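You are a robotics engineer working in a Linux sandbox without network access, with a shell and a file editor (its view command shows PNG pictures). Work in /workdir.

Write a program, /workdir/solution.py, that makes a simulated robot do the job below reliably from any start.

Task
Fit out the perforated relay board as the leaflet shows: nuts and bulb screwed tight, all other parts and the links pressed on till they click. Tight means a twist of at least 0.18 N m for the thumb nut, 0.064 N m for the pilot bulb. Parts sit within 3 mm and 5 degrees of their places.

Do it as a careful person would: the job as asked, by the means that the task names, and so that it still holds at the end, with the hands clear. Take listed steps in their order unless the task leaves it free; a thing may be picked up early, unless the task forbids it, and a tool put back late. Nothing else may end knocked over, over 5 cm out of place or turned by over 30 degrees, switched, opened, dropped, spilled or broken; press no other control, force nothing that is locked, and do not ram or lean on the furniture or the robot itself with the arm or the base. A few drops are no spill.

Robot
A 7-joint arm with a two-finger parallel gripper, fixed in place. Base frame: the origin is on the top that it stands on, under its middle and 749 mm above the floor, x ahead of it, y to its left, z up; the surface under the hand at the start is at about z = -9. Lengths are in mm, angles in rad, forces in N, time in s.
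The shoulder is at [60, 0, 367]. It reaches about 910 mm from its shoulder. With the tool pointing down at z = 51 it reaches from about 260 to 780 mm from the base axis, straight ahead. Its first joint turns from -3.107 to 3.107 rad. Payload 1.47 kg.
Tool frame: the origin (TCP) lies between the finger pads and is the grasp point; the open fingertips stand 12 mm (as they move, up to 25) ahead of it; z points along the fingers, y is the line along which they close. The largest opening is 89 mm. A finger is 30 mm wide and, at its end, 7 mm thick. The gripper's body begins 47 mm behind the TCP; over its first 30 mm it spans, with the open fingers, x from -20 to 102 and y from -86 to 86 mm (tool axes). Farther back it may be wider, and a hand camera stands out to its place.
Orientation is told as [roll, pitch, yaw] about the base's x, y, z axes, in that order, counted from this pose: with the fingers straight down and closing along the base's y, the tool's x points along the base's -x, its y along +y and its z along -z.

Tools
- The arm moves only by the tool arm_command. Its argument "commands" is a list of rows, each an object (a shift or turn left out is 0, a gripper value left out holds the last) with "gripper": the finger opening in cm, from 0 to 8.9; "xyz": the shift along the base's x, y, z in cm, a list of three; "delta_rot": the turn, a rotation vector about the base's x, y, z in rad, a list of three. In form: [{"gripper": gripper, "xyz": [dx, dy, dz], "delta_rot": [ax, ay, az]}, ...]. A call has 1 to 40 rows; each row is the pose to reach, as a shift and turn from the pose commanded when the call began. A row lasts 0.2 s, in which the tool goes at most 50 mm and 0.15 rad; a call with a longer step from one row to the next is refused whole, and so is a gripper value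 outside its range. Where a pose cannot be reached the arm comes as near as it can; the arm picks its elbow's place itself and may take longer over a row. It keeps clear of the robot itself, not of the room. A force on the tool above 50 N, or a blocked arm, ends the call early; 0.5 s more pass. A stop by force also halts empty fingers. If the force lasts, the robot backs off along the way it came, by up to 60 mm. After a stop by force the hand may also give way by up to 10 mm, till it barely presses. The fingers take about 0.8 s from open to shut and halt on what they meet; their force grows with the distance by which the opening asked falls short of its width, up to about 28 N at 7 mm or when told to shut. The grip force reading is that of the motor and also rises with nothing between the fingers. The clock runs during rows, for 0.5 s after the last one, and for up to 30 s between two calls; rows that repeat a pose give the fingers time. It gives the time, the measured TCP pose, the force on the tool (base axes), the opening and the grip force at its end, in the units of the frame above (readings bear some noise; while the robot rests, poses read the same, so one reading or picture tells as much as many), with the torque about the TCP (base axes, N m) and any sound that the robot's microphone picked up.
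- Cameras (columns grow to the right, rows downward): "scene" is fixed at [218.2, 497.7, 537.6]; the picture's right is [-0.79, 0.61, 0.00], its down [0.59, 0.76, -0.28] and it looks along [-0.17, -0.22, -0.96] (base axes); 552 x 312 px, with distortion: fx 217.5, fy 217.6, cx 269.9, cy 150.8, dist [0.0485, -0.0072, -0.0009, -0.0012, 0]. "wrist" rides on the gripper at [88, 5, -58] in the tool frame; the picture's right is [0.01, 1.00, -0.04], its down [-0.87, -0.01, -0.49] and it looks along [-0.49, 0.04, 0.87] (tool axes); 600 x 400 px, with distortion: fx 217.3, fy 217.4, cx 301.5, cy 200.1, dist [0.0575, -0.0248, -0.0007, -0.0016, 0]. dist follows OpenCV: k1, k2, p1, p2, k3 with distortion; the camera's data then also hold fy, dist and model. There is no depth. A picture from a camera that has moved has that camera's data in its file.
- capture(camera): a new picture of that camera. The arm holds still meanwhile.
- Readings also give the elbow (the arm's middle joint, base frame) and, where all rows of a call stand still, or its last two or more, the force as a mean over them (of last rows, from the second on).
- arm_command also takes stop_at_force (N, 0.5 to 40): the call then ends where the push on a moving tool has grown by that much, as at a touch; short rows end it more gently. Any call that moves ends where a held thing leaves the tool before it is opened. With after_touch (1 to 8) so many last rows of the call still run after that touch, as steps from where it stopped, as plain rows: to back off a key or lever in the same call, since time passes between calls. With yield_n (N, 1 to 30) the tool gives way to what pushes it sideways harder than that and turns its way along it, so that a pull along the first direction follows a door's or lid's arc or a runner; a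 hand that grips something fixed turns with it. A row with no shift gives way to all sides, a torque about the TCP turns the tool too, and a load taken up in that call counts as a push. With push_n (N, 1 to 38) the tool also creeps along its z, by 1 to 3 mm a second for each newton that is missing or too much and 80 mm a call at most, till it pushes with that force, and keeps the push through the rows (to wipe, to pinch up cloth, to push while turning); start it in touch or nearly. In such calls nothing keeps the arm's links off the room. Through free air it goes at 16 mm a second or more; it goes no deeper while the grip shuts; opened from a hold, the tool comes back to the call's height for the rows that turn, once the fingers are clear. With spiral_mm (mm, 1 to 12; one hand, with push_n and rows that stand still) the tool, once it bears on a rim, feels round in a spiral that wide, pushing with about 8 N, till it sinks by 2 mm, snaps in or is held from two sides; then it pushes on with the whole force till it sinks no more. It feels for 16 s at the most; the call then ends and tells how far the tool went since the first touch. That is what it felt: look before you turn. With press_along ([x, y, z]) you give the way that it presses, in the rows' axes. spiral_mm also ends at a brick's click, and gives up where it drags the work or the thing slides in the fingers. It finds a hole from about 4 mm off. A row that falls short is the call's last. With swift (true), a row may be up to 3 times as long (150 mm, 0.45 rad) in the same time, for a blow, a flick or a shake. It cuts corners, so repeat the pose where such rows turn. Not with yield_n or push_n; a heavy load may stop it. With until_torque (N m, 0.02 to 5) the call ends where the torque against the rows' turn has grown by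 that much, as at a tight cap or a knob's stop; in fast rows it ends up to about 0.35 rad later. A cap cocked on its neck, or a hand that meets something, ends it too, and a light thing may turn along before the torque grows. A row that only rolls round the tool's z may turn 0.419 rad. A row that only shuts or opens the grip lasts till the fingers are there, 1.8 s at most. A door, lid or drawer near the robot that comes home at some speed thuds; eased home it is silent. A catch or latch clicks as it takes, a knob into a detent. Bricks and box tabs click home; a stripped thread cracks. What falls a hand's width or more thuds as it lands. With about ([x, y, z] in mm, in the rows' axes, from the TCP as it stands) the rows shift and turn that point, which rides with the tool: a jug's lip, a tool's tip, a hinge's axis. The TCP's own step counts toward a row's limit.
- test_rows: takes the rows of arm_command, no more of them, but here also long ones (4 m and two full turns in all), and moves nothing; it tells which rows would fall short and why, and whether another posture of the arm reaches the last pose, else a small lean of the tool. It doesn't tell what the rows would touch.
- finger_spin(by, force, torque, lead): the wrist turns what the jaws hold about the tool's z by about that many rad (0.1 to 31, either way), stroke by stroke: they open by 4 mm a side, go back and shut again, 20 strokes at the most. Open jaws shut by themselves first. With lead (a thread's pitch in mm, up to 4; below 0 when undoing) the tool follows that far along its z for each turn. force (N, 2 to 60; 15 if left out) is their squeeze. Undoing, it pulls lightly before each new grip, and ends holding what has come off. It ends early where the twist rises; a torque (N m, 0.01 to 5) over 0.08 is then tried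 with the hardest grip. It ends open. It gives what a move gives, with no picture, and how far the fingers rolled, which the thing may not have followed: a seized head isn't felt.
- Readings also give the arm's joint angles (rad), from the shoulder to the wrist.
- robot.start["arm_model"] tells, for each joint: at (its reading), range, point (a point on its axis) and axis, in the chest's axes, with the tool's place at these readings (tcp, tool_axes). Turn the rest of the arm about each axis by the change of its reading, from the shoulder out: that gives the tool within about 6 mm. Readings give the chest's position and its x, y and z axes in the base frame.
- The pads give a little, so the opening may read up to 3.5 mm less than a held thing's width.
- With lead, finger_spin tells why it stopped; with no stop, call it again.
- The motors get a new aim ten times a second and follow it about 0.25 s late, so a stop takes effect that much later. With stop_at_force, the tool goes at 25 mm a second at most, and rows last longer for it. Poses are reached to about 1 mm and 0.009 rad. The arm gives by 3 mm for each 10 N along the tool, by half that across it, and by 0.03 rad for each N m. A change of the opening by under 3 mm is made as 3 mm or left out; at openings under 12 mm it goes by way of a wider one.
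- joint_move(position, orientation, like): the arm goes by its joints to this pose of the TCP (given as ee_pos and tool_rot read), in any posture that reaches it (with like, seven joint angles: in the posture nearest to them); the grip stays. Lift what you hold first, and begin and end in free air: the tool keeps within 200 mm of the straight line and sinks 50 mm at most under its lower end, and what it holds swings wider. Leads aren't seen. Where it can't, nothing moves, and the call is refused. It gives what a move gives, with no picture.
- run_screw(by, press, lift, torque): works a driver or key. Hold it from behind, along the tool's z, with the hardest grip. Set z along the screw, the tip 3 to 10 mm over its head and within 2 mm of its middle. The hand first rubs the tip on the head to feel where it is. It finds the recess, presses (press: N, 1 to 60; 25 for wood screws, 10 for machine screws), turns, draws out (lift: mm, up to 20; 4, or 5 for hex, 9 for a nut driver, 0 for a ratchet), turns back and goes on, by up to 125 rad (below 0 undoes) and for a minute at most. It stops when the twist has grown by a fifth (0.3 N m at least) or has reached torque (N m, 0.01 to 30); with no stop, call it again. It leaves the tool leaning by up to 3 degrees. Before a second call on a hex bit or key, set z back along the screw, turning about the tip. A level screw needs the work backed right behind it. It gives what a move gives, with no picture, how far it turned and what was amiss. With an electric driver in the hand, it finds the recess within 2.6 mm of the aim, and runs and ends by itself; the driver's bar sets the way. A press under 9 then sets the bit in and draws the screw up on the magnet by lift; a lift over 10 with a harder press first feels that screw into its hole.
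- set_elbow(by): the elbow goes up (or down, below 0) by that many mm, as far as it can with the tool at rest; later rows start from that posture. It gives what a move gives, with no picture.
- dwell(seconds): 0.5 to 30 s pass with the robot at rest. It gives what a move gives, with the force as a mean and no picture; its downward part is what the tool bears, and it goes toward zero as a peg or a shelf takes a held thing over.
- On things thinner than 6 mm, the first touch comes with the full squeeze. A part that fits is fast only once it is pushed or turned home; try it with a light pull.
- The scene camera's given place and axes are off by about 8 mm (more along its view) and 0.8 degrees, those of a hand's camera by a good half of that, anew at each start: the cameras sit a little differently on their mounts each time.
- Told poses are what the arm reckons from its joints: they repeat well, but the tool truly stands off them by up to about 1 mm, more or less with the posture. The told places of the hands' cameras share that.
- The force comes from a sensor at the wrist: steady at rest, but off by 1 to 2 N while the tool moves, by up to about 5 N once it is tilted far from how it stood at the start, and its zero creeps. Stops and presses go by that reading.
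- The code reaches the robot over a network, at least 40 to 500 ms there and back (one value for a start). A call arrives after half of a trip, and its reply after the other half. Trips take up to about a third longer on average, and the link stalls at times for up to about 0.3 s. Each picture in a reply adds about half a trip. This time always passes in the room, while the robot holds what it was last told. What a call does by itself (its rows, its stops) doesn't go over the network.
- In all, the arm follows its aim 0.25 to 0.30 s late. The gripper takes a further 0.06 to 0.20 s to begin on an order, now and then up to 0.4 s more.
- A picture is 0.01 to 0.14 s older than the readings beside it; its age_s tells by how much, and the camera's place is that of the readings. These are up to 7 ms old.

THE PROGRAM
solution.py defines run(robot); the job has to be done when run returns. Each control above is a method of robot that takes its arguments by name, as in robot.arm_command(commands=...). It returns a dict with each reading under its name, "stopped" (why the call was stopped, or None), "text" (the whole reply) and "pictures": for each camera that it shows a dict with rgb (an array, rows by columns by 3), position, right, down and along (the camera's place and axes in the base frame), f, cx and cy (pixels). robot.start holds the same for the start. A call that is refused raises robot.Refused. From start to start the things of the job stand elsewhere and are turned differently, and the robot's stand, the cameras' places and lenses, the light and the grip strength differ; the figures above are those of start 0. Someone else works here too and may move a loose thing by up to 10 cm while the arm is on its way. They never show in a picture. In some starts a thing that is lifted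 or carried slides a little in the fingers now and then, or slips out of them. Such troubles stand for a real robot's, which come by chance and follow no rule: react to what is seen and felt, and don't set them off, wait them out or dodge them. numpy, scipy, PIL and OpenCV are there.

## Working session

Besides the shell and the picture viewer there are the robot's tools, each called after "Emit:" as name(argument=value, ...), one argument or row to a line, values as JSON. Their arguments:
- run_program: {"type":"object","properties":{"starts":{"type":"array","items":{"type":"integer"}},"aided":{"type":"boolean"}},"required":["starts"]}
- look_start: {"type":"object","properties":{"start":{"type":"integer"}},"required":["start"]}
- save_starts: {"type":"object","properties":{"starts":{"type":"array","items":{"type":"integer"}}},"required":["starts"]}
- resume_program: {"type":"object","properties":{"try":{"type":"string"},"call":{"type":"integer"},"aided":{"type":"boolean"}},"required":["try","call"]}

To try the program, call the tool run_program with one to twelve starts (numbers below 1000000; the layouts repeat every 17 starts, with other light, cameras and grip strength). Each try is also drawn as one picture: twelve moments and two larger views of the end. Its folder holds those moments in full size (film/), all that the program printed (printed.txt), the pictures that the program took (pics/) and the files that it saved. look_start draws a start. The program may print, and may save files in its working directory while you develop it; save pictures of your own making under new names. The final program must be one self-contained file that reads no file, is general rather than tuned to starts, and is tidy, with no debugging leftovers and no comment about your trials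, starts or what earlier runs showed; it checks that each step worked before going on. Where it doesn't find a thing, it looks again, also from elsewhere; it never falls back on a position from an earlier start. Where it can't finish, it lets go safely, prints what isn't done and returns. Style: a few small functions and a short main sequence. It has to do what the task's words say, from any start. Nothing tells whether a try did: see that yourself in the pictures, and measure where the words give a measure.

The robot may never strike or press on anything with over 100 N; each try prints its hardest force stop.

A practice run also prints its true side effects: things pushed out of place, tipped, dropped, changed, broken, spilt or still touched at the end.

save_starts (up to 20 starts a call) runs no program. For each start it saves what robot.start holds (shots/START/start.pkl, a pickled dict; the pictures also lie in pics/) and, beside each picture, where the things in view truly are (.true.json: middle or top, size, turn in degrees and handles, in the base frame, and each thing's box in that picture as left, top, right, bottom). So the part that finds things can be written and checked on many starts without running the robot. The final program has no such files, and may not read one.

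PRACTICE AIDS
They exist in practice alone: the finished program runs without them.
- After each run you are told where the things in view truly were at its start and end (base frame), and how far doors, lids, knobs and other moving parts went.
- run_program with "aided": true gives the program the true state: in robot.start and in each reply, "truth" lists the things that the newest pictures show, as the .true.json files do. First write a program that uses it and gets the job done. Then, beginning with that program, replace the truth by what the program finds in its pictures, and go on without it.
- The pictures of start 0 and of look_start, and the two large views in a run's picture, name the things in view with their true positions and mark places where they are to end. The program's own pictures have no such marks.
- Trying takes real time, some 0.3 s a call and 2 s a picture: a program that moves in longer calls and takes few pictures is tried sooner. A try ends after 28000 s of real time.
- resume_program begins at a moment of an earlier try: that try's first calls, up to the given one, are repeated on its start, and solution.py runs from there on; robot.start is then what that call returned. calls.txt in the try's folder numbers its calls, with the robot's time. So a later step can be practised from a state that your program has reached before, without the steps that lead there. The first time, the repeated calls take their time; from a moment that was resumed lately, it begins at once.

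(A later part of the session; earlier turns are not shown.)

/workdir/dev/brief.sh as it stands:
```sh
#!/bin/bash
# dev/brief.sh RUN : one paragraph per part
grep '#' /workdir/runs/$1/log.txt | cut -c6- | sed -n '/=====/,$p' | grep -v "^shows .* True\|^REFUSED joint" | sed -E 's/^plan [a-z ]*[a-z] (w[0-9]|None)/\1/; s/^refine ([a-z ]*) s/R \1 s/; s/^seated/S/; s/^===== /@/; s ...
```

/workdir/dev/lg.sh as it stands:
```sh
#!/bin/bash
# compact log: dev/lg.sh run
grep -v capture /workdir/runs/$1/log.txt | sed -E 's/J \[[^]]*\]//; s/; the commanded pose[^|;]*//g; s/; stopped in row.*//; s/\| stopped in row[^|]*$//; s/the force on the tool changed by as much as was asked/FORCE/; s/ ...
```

```bash
cd /workdir; bash dev/brief.sh 018_start41 | sed -E 's/R [a-z ]* (s[0-9.]+ q[-0-9.]+) d[0-9.]+ (\([^)]*\)|-)/\1/g' | cut -c1-600
```

```text
rail call 65;s0.83 q0.59;w35 lean 2 0 o0 s7.0;t 0.4 (-0.2 0.5) o0;S rail q0.43 (0.9 -0.1 0) (-0.9 0.8 0 -0.5 0);
left nut call 106;s1.01 q0.73;w25 lean 12 12 o5 s7.0;t 5.2 (-0.4 0.8) o0;spin 19 ;spin 16 ;spin 4 the twist at t;S left nut q0.64 (-0.4 0.2 0.2) (-0.3 -0.2 0.9 0 0);
right nut call 147;s1.03 q0.76;w25 lean 0 0 o0 s7.0;t 5.4 (0.2 0.5) o0;spin 19 ;spin 16 ;spin 4 the twist at t;S right nut q0.58 (0.4 0.3 0) (-0.5 0.4 0.8 0 0);
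grey relay call 190;s0.60 q0.58;w45 lean 0 0 o0 s4.5;t 7 (0.1 0.4) o1;p24/4 -1 (-0.9 0.6) o0;S rail q0.20 (0.1 2.2 1.2) (-0.1 -1.5 0 -0.6 0);S grey relay q0.49 (0.1 -1.1 -0.2) (-0.3 -0.9 0.3 -0.3 0);
blue relay call 236;s0.55 q0.54;w45 lean 0 0 o0 s7.0;t 6.4 (0.2 0.5) o1;p23/2 0 (0 0.2) o0;S rail q0.19 (inf inf inf) (-0.1 -1.5 0 -0.6 0);S blue relay q0.51 (0.2 1.7 0.7) (-0.1 -0.5 0.5 0.6 3);
grey block call 281;s0.78 q0.60;w48 lean 0 0 o0 s7.0;t 7.2 (0.1 0.5) o1;p10/1 7.1 (0.4 0.7) o1;slide 0 (-0.2 -0.2 0.6 0.4 0);t 6.9 (0 0.2) o1;p9/2 6.9 (0 0.2) o1;slide 0 (-0.5 0 0.4 0.3 0);spiral SANK 0.5 (0.5 -2.1) o0;S rail q0.19 (inf inf inf) (-0.1 -1.5 0 -0.6 0);S grey block q0.53 (0.1 -2.1 0.1) (-0.2 -0.9 0.5 0.2 0);
blue block call 330;s0.73 q0.81;w48 lean 0 0 o0 s7.0;t 7.1 (0.2 0.3) o1;p8/1 7.2 (0 0.1) o1;slide 0 (-1.4 -0.3 0.7 0.5 0);t 6.9 (0.4 0.3) o1;p8/2 6.8 (0.3 0.5) o1;slide 0 (-0.9 -0.6 0.3 0.4 0);spiral SANK 0.3 (0.8 -2.1) o0;S rail q0.16 (inf inf inf) (-0.1 -1.5 0 -0.6 0);S blue block q0.70 (0 -2.3 0.3) (-0.2 -1.4 0.5 0.4 0);
green block call 375;s0.81 q0.78;w48 lean 0 0 o0 s7.0;t 7.3 (0.1 0.1) o1;p8/2 7.2 (0 0.3) o1;slide 0 (-0.6 -0.2 0.7 0.4 0);t 7.2 (0 0.4) o1;p8/2 7.3 (0.2 0.1) o1;slide 0 (-0.7 -0.3 0.8 0.5 0);spiral SANK 0.5 (0.6 -2.5) o0;S rail q0.20 (1.4 2.2 -0.4) (-1.3 -1.6 0 -1.3 0);S green block q0.62 (-1.1 -3.8 0.6) (-0.8 -1.1 0.6 -0.3 0);PRINT green block: not seen in place;
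red cover call 419;s1.01 q0.83;w16 lean 0 1 o0 s7.0;t 1.1 (-0.2 0.2) o1;p24/3 -0.2 (-0.2 0.7) o0;S grey relay q0.55 (-1.2 0.2 0.2) (-0.9 -0.6 0.4 0.2 0);S red cover q0.52 (0 0 -0.2) (-0.2 0.2 0.2 0 0);
white cover call 459;s0.89 q0.85;w16 lean 0 1 o0 s7.0;t 3.3 (-0.8 0.8) o1;EVENT pop 490;p25/3 -0.3 (-0.1 1.2) o1;PRESS_ON white cover;w0 lean 1 1 o0 s7.0;t o1;p23/3 o0;S blue relay q0.45 (-1.1 2.1 1.1) (-0.8 -0.6 0.6 0.2 3);S white cover q0.68 (0.1 -0.8 0) (-0.7 0.3 0.5 0 3);
blue link call 511;s0.89 q0.85;w15 lean 1 1 o0 s7.0;t 8.4 (0.1 0.4) o1;p15/4 0.4 (-0.1 -0.1) o0;S grey relay q0.42 (-1.2 0 -0.2) (-0.9 -0.5 0.4 0.2 0);S blue link q0.66 (0.3 1.6 3.3) (-0.9 -0.5 0.6 0.2 0);PRINT blue link: not seen in place;
yellow link call 551;s0.89 q0.58;w15 lean 2 2 o0 s7.0;t 9.8 (0.1 0.4) o1;p10/2 10.2 (0.4 0.6) o1;slide 0 (1.1 -0.7 0.8 1 0);t 9.5 (0 0.2) o1;p6/2 4 (0.5 -0.4) o1;p5/2 1.9 (0.8 -0.5) o0;S blue relay q0.47 (-1 1.5 0.7) (-0.7 -0.3 0.5 0.6 3);S yellow link q0.66 (0.3 1.1 0.8) (-0.1 -0.3 1.5 1.2 3);
red link call 599;s0.89 q0.76;w20 lean 1 1 o8 s4.5;t 1.9 (-0.3 0.5) o1;p14/5 0.7 (-0.3 0) o0;S grey relay q0.39 (-0.8 -0.4 -0.2) (-1.1 -0.3 0.3 0 0);S red link q0.70 (-1 0.1 0.7) (-0.2 -0.3 0.2 1 0);
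green link call 636;s0.89 q0.82;w20 lean 0 1 o8 s7.0;t 2.2 (-0.4 -0.5) o1;p11/5 -0.2 (-0.3 -1.4) o0;S blue relay q0.44 (-2.2 -1.7 0.2) (-1.1 -0.6 0.2 0.6 1);S green link q0.45 (-0.2 1.7 2.5) (-0.2 -1 0.3 1 1);PRINT green link: not seen in place;
fuse base call 673;s0.74 q0.72;w25 lean 6 6 o2 s7.0;t 0.8 (-0.3 0.1) o1;p18/3 -0.3 (-0.4 0.4) o0;S fuse base q0.49 (-0.2 0.3 0.4) -;
breaker call 716;s0.82 q0.69;w33 lean 0 0 o4 s7.0;t 2.1 (-0.3 0.2) o1;p9/1 0.7 (-0.3 0.2) o0;S breaker q0.66 (-0.3 0.2 0.6) (0.1 0.4 0.4 -0.3 0);
switch call 751;s0.92 q0.77;w35 lean 6 6 o6 s2.5;t 1.5 (0.1 0.2) o1;p13/2 0.3 (-0.3 -0.4) o0;S switch q0.54 (0.2 -0.2 0.2) (0 0.2 0 -0.6 0);
lampholder call 788;s0.88 q0.81;w46 lean 0 0 o0 s7.0;t 6.7 (0 0.5) o1;p14/2 7.5 (0.2 0.3) o1;slide 0 -;t 1 (0.3 0.1) o1;p4/1 -0.2 (0.3 0.2) o0;S lampholder q0.66 (0.2 0 0) -;
bulb call 828;s0.88 q0.45;w28 lean 2 0 o0 s4.5;t 5.5 (-0.6 -0.2) o0;EVENT pop 856;spin 9 it has come of;spin 3 the twist at t;PRESS_ON lampholder;w35 lean 0 0 o0 s7.0;t o1;p5/1 o0;S lampholder q0.35 (0.1 -0.5 1.4) -;S bulb q0.42 (-0.3 0.2 0) -;
fuse carrier call 873;s0.88 q0.81;w20 lean 2 0 o0 s7.0;t 8.6 (-0.2 0.4) o1;p10/2 5.8 (0 -0.1) o1;p20/3 0.8 (0.1 -0.1) o0;S fuse base q0.29 (1.2 0.5 -3.3) -;S fuse carrier q0.80 (-0.9 0 -0.1) -;
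```

```bash
cd /workdir && bash dev/brief.sh 018_start34 | sed -E 's/R [a-z ]* (s[0-9.]+ q[-0-9.]+) d[0-9.]+ (\([^)]*\)|-)/\1/g' | grep -E "EVENT|PRINT|PRESS|spiral|^bulb|^red cover" | cut -c1-700; echo; bash dev/brief.sh 018_start46 | sed -E 's/R [a-z ]* (s[0-9.]+ q[-0-9.]+) d[0-9.]+ (\([^)]*\)|-)/\1/g' | grep -E "EVENT|PRINT|PRESS|spiral|^bulb" | cut -c1-800
```

```text
green block call 353;s0.81 q0.66;w16 lean 0 0 o0 s7.0;t 1.7 (0 -0.5) o1;p26/6 0.4 (0 -1) o0;S rail q0.31 (-0.1 0.8 -3.3) (1.1 -0.9 0.3 -2 0);S green block q0.61 (0.5 -4.3 1.2) (0.7 -1.5 0.4 0 0);PRINT green block: not seen in place;
red cover call 392;s1.02 q0.77;w17 lean 0 1 o0 s7.0;PRINT red cover: it is not in the fingers as it should be;S grey relay q0.49 (0.8 1.9 -0.2) (0.3 1.4 0.4 0.4 0);
red cover call 417;s1.02 q0.74;w17 lean 0 1 o0 s7.0;t 1.1 (-0.8 0.8) o1;p22/3 -0.1 (-0.8 0.7) o0;S grey relay q0.48 (0.5 2.3 0.5) (0.4 1.2 0.5 0.5 0);S red cover q0.57 (-0.1 -0.1 0.2) (-0.1 -0.2 -0.4 0 0);
green link call 610;s0.71 q0.84;w21 lean 0 1 o8 s7.0;EVENT passed its limit at 50 625;t -2.8 (-0.8 0.1) o1;PRESS_ON green link;w0 lean 1 1 o8 s7.0;t o1;PRESS_ON blue relay;None;PRESS_ON yellow link;w0 lean 1 1 o0 s7.0;t o1;p40/5 o1;PRESS_ON grey block;w0 lean 1 1 o0 s4.5;t o1;p39/7 o1;PRESS_ON white cover;w0 lean 1 1 o4 s4.5;t o1;p40/3 o1;S blue relay q0.42 (0.5 -0.1 0.4) (0.7 0.5 0.3 0.2 0);S green link q0.40 (-0.3 0.1 2.3) -;PRINT green link: not fast;
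bulb call 852;s0.80 q0.33;w29 lean 2 0 o0 s7.0;t 5 (-0.1 -0.4) o0;p8/3 5 (-0.1 -0.3) o0;EVENT pop 878;p14/4 6.8 (0.2 -0.7) o1;spin 13 ;spin 0 the twist at t;PRESS_ON lampholder;w36 lean 0 0 o0 s7.0;t o1;EVENT left the tool 896;p19/2 o0;S lampholder q0.04 (inf inf inf) (-0.3 0.4 0 0.4 0);S bulb q0.48 (-1 0 0.1) (0.1 0.3 -0.7 0 0);
fuse carrier call 904;s0.80 q0.81;w20 lean 1 0 o0 s7.0;t 8.8 (-0.2 0.3) o1;p10/3 8.4 (-0.2 -0.2) o1;slide 0 (1.1 0.8 -0.1 -0.4 1);t 8.8 (-0.4 0) o1;p8/1 8.7 (-0.4 0) o1;slide 0 (1.4 0 0.2 -0.4 1);spiral SANK 4.2 (0.8 -0.7) o1;p12/3 0.4 (1 -0.5) o0;S fuse base q0.27 (-1.2 1.8 -2) (1.6 -1.5 0.3 -1.8 0);S fuse carrier q0.68 (2.2 -1.4 0.7) (0.5 -0.9 0.5 0.1 2);

green block call 342;s0.85 q0.76;w46 lean 0 0 o0 s7.0;EVENT left the tool 357;PRINT green block: it is not in the fingers as it should be;t 11.2 (288 -127) o0;p9/2 11.2 (288.3 -126.9) o0;S rail q0.26 (1.2 1.2 -1) (-0.7 -0.9 -0.1 -0.7 0);
green block call 375;s0.35 q0.12;s0.86 q0.76;w46 lean 0 0 o0 s7.0;t 6.7 (-0.2 0.4) o1;p10/2 6.6 (-0.2 0.4) o1;slide 0 (0.5 0.2 0.7 0.2 0);t 6.6 (-0.5 0.7) o1;p9/2 6.5 (0.1 0.3) o1;slide 0 (0.3 0.1 0.6 0.2 0);spiral SANK 1.5 (-1.8 -2.1) o1;p14/3 0.1 (-1.2 -2) o0;S rail q0.23 (1.2 1 -1.2) (-0.8 -0.7 -0.1 -2.1 0);S green block q0.63 (-0.8 -4 0.2) (-0.5 -1.8 0 0.4 0);PRINT green block: not seen in place;
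white cover call 481;s0.96 q0.89;w16 lean 0 2 o0 s7.0;t 0.8 (-0.5 0.4) o1;p10/2 -0.3 (0 1) o0;EVENT pop 509;PRESS_ON white cover;w0 lean 2 2 o0 s7.0;t o1;p13/2 o0;S blue relay q0.46 (-1 2.3 0.5) (-1 0.2 0.5 -0.3 2);S white cover q0.71 (0.2 -0.6 -0.1) (0.4 0.1 0.7 0 2);
lampholder call 775;s0.77 q0.81;w45 lean 0 0 o0 s7.0;t 11.3 (-0.2 0.2) o1;EVENT passed its limit at 78 797;slide 4.2 (-0.4 -0.6 3.7 0 0);t 10.5 (0 -0.1) o1;EVENT passed its limit at 55 804;slide 4.1 (-0.6 0.2 3.5 0 0);EVENT passed its limit at 77 807;PRINT lampholder: it does not go on;EVENT left the tool 812;t -4.1 (-307.3 39.1) o1;p7/1 -4.1 (-307.6 38.7) o1;
lampholder call 816;s0.77 q0.81;w45 lean 0 0 o0 s4.5;t 12.5 (0.1 -0.3) o1;p8/1 12.5 (0.3 0.2) o1;slide 5.8 (-0.3 -0.5 5.3 0 0);t 12.2 (0 0) o1;EVENT passed its limit at 65 844;p21/3 11.9 (-0.1 -0.5) o1;slide 5.2 (0.4 0 4.7 0 0);EVENT passed its limit at 64 846;PRINT lampholder: it does not go on;t -10.8 (-306.7 30.6) o1;p8/1 -10.8 (-307.6 31.7) o1;
lampholder call 857;s0.79 q0.82;w45 lean 0 0 o0 s4.5;t 7 (-0.1 0.2) o1;p14/2 7.7 (-0.1 0.3) o1;slide 0 (-0.4 -0.1 -0.5 0.1 0);t 6.7 (0.1 0.2) o1;p11/1 7.3 (0.4 0.8) o1;slide 0 (-0.4 0.3 -0.9 0.1 0);spiral OUT 2.9 (1.1 0.7) o1;p41/4 0.1 (0.2 -1) o1;PRESS_ON lampholder;w34 lean 0 0 o0 s7.0;t o1;EVENT left the tool 916;p39/5 o1;PRESS_ON switch;w19 lean 0 0 o4 s7.0;t o1;EVENT left the tool 929;p42/6 o1;PRESS_ON green block;w0 lean 1 1 o3 s7.0;t o1;p40/7 o1;PRESS_ON blue block;w0 lean 1 1 o0 s7.0;t o1;p39/7 o1;PRESS_ON grey block;w0 lean 1 1 o0 s4.5;t o1;p43/9 o1;S lampholder q0.64 (0.3 -1.8 6.4) (-0.3 -0.5 7.2 -0.5 0);PRINT lampholder: not fast;
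bulb call 980;s0.79 q0.46;w27 lean 2 0 o0 s7.0;t 10.8 (-0.2 -0.3) o0;p20/5 10.5 (-0.2 -0.4) o0;slide 0 -;t 9.5 (-0.1 0.6) o0;p9/1 9.4 (0.3 -0.2) o0;slide 0 -;spiral OUT 6.2 (-4.6 6.1) o0;spin 0 the jaws are s;spin 0 the jaws are s;spin 0 the jaws are s;spin 0 the jaws are s;spin 0 the jaws are s;spin 0 the jaws are s;S lampholder q0.08 (inf inf inf) -;S bulb q0.05 (inf inf inf) -;PRINT bulb: not fast;
fuse carrier call 1035;s0.79 q0.79;w19 lean 0 0 o4 s7.0;t 8.5 (-0.5 0.7) o1;p11/3 8.3 (0.2 -0.6) o1;slide 0 (-0.2 -0.3 -0.1 0 0);t 8.7 (-0.4 0.8) o1;p9/1 8.3 (-0.3 -0.4) o1;slide 0 (-0.4 0.2 -0.1 -0.1 0);spiral SANK 7.1 (0.3 0.2) o1;p22/4 0 (0 -0.4) o0;S fuse base q0.23 (0.6 1.5 -4.5) (-0.8 -1.5 0.4 -1.8 0);S fuse carrier q0.72 (-0.8 -1.1 -0.1) (-0.5 -0.9 -0.5 -0.3 0);
```

```bash
cd /workdir && cat > dev/rg.sh <<'EOF'
#!/bin/bash
# dev/rg.sh RUN FROM TO : compact raw log of a range of calls
bash /workdir/dev/lg.sh $1 | awk -v a=$2 -v b=$3 '$1 ~ /^[0-9]+$/ {n=$1} n>=a && n<=b' | sed -E 's/;? ?stops so far: [0-9]+, the hardest at [0-9]+ N//; s/ like=\[[^]]*\]//; s/\[ ?-?0\. +-?0\. +-?0\.\] //; s/\| \| *$//; s/orientation=//; s/position=//; s/\(the readings are from after the stop\)//; s/stop_at_force/saf/; s/^([0-9]+) [0-9.]+ /\1 /' | cut -c1-${4:-210}
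EOF
bash dev/rg.sh 018_start46 794 812; echo; bash dev/rg.sh 018_start46 880 900 | grep -v '#'
```

```text
794 n4 [ -8. 8.2 -90. ] -> [207.5 -151.4 65.8] [0.0 0.002 2.618] F [0.4 0.5 -0.6] [-0.12 0.08 -0.03] g 44.5 27.2 
795 n4 [ 0. 0. -11.] -> [208.0 -151.2 54.8] [-0.002 0.002 2.618] F [0.4 0.3 -0.8] [-0.09 0.07 -0.03] g 44.5 27.4 
796 n20 [ 0. 0. -19.7] saf=4 -> [208.3 -151.1 49.3] [0.0 0.004 2.618] F [0.5 0.4 -0.3] [-0.11 0.08 -0.04] g 44.5 26.4 | row 10: FORCE
 # t 11.3 (-0.2 0.2) o1
797 n2 [-0.2 -0. -2. ] -> [207.6 -151.4 48.7] [-0.002 0.0 2.618] F [0.1 0.3 -0.9] [-0.06 0.08 -0.04] g 44.5 27.2 | row 2: the force on the tool passed its limit at 78 N | 
 # EVENT passed its limit at 78 797
798 n2 [-0. 0. -0.] -> [208.0 -151.7 48.9] [-0.002 0.002 2.618] F [0.7 0.2 -0.6] [-0.07 0.12 -0.04] g 44.5 26.1 
 # slide 4.2 (-0.4 -0.6 3.7 -0.0 0.0)
800 n2 [ 0. 0. 15.] -> [207.8 -151.2 63.0] [-0.002 0.002 2.618] F [0.7 0.7 -1.2] [-0.14 0.13 -0.03] g 44.5 27.1 
801 joint_m [ 207.97 -151.18 65.73] [ 0. -0. 2.62] -> [207.9 -151.5 66.1] [-0.002 0.002 2.618] F [0.6 0.7 -1.0] [-0.14 0.11 -0.02] g 44.5 26.6 
802 n4 [ 0. 0. -11.] -> [208.1 -151.2 55.4] [-0.002 0.002 2.618] F [0.9 0.5 -0.9] [-0.12 0.16 -0.03] g 44.5 26.5 
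803 n20 [ 0. 0. -19.7] saf=4 -> [207.9 -151.1 48.5] [-0.002 0.002 2.618] F [0.7 0.4 0.1] [-0.13 0.11 -0.03] g 44.5 26.0 | row 9: FORCE| 
 # t 10.5 (-0.0 -0.1) o1
804 n2 [ 0. -0.1 -2. ] -> [208.4 -151.9 48.7] [-0.002 0.0 2.618] F [0.2 0.7 -2.5] [-0.15 0.07 -0.03] g 44.5 26.3 | row 2: the force on the tool passed its limit at 55 N | 
 # EVENT passed its limit at 55 804
805 n2 [-0. 0. -0.1] -> [208.6 -152.1 48.7] [-0.002 0.002 2.618] F [0.3 0.7 -0.8] [-0.16 0.07 -0.03] g 44.5 27.0 
 # slide 4.1 (-0.6 0.2 3.5 -0.0 0.0)
807 n8 [-0. 0. 0.] push_n=10 press_along=[ 0 0 -1] spiral_mm=3.5 -> [208.7 -152.3 49.1] [-0.002 0.002 2.618] F [0.5 0.5 -1.6] [-0.1 0.1 -0.03] g 44.5 26.6 | row 3: the force on the tool passed its limit at 77 N
 # EVENT passed its limit at 77 807
808 n2 [ 0. 0. 15.] -> [208.5 -151.8 63.8] [-0.002 0.002 2.618] F [0.6 0.4 -1.1] [-0.12 0.11 -0.03] g 44.5 25.8 
 # PRINT lampholder: it does not go on
809 n3 [ 7.7 -8. 93.1] -> [215.8 -160.0 156.3] [-0.002 0.002 2.618] F [0.5 0.5 -1.0] [-0.11 0.1 -0.04] g 44.5 27.2 
810 joint_m [395.02 95.06 157.22] [ 0. -0. -2.17] -> [394.4 95.6 156.8] [-0.002 0.003 -2.175] F [0.6 0.3 -0.7] [-0.1 0.1 -0.03] g 44.5 26.6 
811 n4 [ 0. 0. -105.] -> [394.5 94.9 52.3] [0.0 0.002 -2.175] F [0.3 0.4 -1.0] [-0.12 0.07 -0.03] g 44.5 27.1 
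812 n40 [ 0. 0. -40.] saf=4 -> [396.1 94.9 33.9] [0.002 0.002 -2.175] F [1.2 0.4 2.1] [-0.09 0.12 -0.05] g 22.1 28.1 | row 21: the held thing left the tool| 
 # EVENT left the tool 812
 # t -4.1 (-307.3 39.1) o1

880 n3 [ 0.9 -1.1 4.2] -> [208.3 -151.3 45.7] [0.002 0.0 2.616] F [1.0 0.9 -0.2] [-0.18 0.16 -0.05] g 44.5 27.2 
882 n2 [ 0. 0. 15.] -> [207.9 -151.1 60.2] [0.002 -0.002 2.616] F [0.5 0.9 -1.0] [-0.18 0.09 -0.04] g 44.5 27.5 
883 joint_m [ 207.97 -151.18 65.73] [ 0. -0. 2.62] -> [207.7 -151.1 65.7] [0.002 -0.002 2.616] F [0.6 0.6 -1.2] [-0.15 0.11 -0.04] g 44.5 27.7 
884 n4 [ 0. 0. -11.] -> [207.9 -151.2 54.9] [0.002 -0.002 2.616] F [0.2 0.5 -1.0] [-0.12 0.06 -0.03] g 44.5 27.5 
885 n20 [ 0. 0. -19.7] saf=4 -> [208.1 -151.4 44.7] [0.002 -0.002 2.616] F [0.4 0.7 -1.0] [-0.15 0.09 -0.04] g 44.5 28.4 | row 13: FORCE| 
886 n2 [-0.1 0.2 -2. ] -> [208.4 -151.5 44.7] [0.003 -0.002 2.615] F [-1.0 0.0 5.9] [-0.19 0.03 -0.06] g 44.5 27.9 
887 n1 [-0.6 0.2 -0.8] -> [208.3 -151.5 44.8] [-0.002 0.005 2.615] F [-0.3 -0.8 10.2] [-0.05 0.28 -0.06] g 44.5 27.9 
888 n2 [ 1. -0.7 3.3] -> [208.5 -151.9 45.3] [0.0 0.002 2.616] F [0.5 0.4 -1.0] [-0.12 0.09 -0.04] g 44.5 27.8 
890 n8 [-0. 0. 0.] push_n=10 press_along=[ 0 0 -1] spiral_mm=3.5 -> [208.0 -152.5 40.9] [-0.002 0.002 2.594] F [1.1 -0.1 7.0] [-0.06 0.19 -0.03] g 44.5 27.6 | | ; went: [-0.6, -0.4, -3.0] 
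891 n2 [ 0.2 -0.1 2. ] -> [207.0 -151.5 40.8] [-0.002 0.002 2.611] F [1.2 0.5 -0.8] [-0.14 0.19 -0.05] g 44.5 27.7 
892 n2 [ 0.2 0. -2. ] -> [207.0 -151.5 40.3] [-0.002 0.002 2.611] F [-1.9 3.5 20.4] [0.12 0.35 -0.05] g 44.5 28.5 
893 n2 [-0.4 0.6 -2. ] -> [207.2 -151.4 40.3] [0.0 0.003 2.609] F [-1.2 0.2 9.4] [-0.24 0.02 -0.05] g 44.5 27.5 
894 n2 [-0.4 -0.1 -2. ] -> [207.2 -151.5 40.3] [-0.002 0.007 2.609] F [-0.1 1.7 14.9] [-0.24 -0.11 -0.09] g 44.5 27.2 
895 n2 [-0.2 0.2 -2. ] -> [207.3 -151.5 40.2] [0.001 0.005 2.614] F [-2.5 1.7 26.0] [-0.18 0.12 -0.07] g 44.5 27.6 
896 n2 [-0.8 0.2 -2. ] -> [207.3 -151.7 39.9] [-0.002 0.0 2.616] F [0.7 4.2 30.7] [-0.13 0.03 -0.1] g 44.5 28.1 
897 n2 [-0.1 0.9 -2. ] -> [207.2 -151.4 36.2] [0.0 0.002 2.615] F [0.0 0.5 25.2] [-0.14 0.39 0.14] g 44.5 26.9 
898 n2 [-0.2 -0.1 -2. ] -> [207.2 -151.4 36.2] [0.0 0.002 2.613] F [-0.4 0.5 29.9] [-0.04 0.33 0.19] g 44.5 26.9 
899 n2 [-0.3 -0.1 -2. ] -> [207.2 -151.4 36.2] [0.0 0.0 2.613] F [-1.3 1.2 40.1] [-0.08 0.38 0.2] g 44.5 26.8 
900 n5 [ 2.4 -1.6 13. ] [-0.01 -0. 0.01] -> [207.0 -150.9 38.1] [0.0 0.0 2.613] F [0.9 0.6 -0.8] [-0.14 0.15 -0.05] g 44.5 26.9 
```

```bash
cd /workdir && bash dev/rg.sh 018_start34 620 632; echo; bash dev/rg.sh 018_start34 404 410;  echo; bash dev/rg.sh 018_start46 354 358
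```

```text
620 joint_m [ 21.59 403.07 94.46] [ 0. -0.01 -2.6 ] -> [21.9 403.2 94.8] [-0.001 -0.012 -2.604] F [-0.5 -1.2 0.4] [0.19 -0.09 0.01] g 25.5 0.1 
621 n2 [0. 0. 0.] g3.49 -> [21.8 403.2 94.7] [-0.002 -0.012 -2.606] F [-0.7 -1.1 0.3] [0.17 -0.11 0.01] g 34.3 0.1 
 # shows green link True q0.92 d0.2 (0.3 1.0 -1.3 0.1 0.0)
623 n3 [ -0.1 -0.1 -22. ] -> [21.9 403.0 72.4] [-0.002 -0.012 -2.606] F [-0.8 -1.2 0.3] [0.2 -0.11 0.01] g 34.3 0.0 
624 n9 [ -0.1 -0.1 -20.3] saf=5 -> [21.2 402.7 52.2] [-0.002 -0.012 -2.606] F [-0.4 -1.2 0.5] [0.19 -0.06 0.01] g 34.3 0.0 
625 n1 [0. 0. 0.] g0.0 -> [21.8 403.8 52.8] [-0.002 -0.01 -2.606] F [-0.3 -0.9 1.2] [0.2 -0.07 0.01] g 20.0 27.7 | row 1: the force on the tool passed its limit at 50 N |  
 # EVENT passed its limit at 50 625
626 n3 [ 0. 0. 20.] -> [22.0 403.1 71.8] [0.0 -0.01 -2.606] F [-0.3 -1.2 0.4] [0.19 -0.05 0.0] g 20.0 0.1 
627 n2 [ 0.2 0.1 25. ] -> [22.0 402.8 97.5] [0.0 -0.01 -2.606] F [-0.5 -1.1 0.2] [0.18 -0.07 0.01] g 20.0 0.1 
628 n2 [-0. 0. 90.] -> [21.5 403.0 187.4] [-0.003 -0.009 -2.604] F [-0.6 -1.1 0.0] [0.19 -0.1 0.01] g 20.0 0.0 
629 joint_m [236.6 257.35 187.8 ] [-0.01 0. -2.59] -> [236.3 258.0 187.8] [-0.014 0.003 -2.594] F [-0.6 -1.1 0.2] [0.17 -0.1 0.01] g 20.0 0.1 
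630 n3 [ 0. 0. -62.8] -> [236.0 257.6 124.8] [-0.014 0.003 -2.594] F [-0.4 -1.2 0.5] [0.19 -0.06 0.01] g 20.0 0.1 
631 n4 [ 0. 0. -11.] -> [236.3 257.9 114.3] [-0.014 0.003 -2.594] F [-0.7 -1.2 0.2] [0.19 -0.11 0.01] g 20.0 0.0 
632 n23 [ 0. 0. -22.9] saf=4 -> [236.3 258.1 91.4] [-0.014 0.003 -2.594] F [-0.5 -1.3 0.3] [0.2 -0.08 0.01] g 20.0 0.0 
 # t -2.8 (-0.8 0.1) o1

404 n1 [-0. 0. 25.] -> [245.4 600.0 177.7] [0.0 0.0 2.592] F [-0.9 -0.8 0.9] [0.14 -0.13 0.0] g 20.3 0.1 
405 joint_m [258.68 592.52 178. ] [-0. 0. -0.76] -> [258.6 592.6 177.6] [0.002 0.0 -0.768] F [-0.9 -1.0 0.9] [0.16 -0.14 0.0] g 20.3 0.0 
406 n4 [ 0. 0. -120.] g3.07 -> [258.7 592.8 57.4] [0.002 0.0 -0.768] F [-1.1 -0.9 0.8] [0.14 -0.15 0.01] g 30.4 0.1 
 # shows red cover True q0.49 d0.5 (-62.8 -41.0 -0.3 0.0 0.0)
408 n3 [ -0. 0. -22.] -> [258.6 592.7 35.8] [0.002 0.0 -0.768] F [-1.0 -0.8 0.9] [0.13 -0.14 0.01] g 30.4 0.0 
409 n8 [ -0. 0. -15.8] saf=5 -> [258.8 592.7 19.7] [0.002 0.0 -0.768] F [-1.0 -1.2 1.0] [0.2 -0.16 0.01] g 30.4 0.1 
410 n1 [-0. 0. -0.] g0.0 -> [258.8 592.6 19.7] [0.002 0.0 -0.768] F [-0.9 -1.1 1.1] [0.18 -0.14 0.01] g 0.0 20.0 
 # PRINT red cover: it is not in the fingers as it should be

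354 n14 [ 0. -0. -34.6] saf=5 -> [54.9 -384.0 36.7] [0.002 0.0 1.454] F [0.1 0.4 -0.3] [-0.1 0.02 -0.03] g 60.5 0.0 
355 n1 [-0. 0. -0.] g0.0 -> [54.9 -384.1 36.8] [0.002 0.0 1.452] F [0.3 0.5 0.1] [-0.09 0.08 -0.03] g 46.4 27.4 
356 n3 [ 0. 0. 20.] -> [54.9 -384.2 56.7] [0.002 0.0 1.454] F [0.4 0.4 -0.4] [-0.08 0.08 -0.02] g 46.4 27.4 
357 n2 [-0. 0. 25.] -> [54.7 -384.4 81.9] [0.002 0.0 1.454] F [0.2 0.6 -0.1] [-0.11 0.04 -0.03] g 23.2 1.8 | row 2: the held thing left the tool
 # EVENT left the tool 357
 # PRINT green block: it is not in the fingers as it should be
358 joint_m [ 54.94 -384.93 66.76] [-0. 0. 1.45] -> [54.8 -384.7 67.0] [0.002 0.0 1.454] F [0.4 0.5 0.1] [-0.09 0.07 -0.02] g 0.0 23.2 
```

```bash
cd /workdir && wc -l src/*.py
```

```text
   91 src/10_base.py
  180 src/15_parts.py
   92 src/20_view.py
   62 src/30_fit.py
   66 src/35_light.py
   61 src/37_find.py
  226 src/50_arm.py
  106 src/55_board.py
  155 src/60_bench.py
   65 src/70_plan.py
  180 src/80_work.py
 1284 total
```

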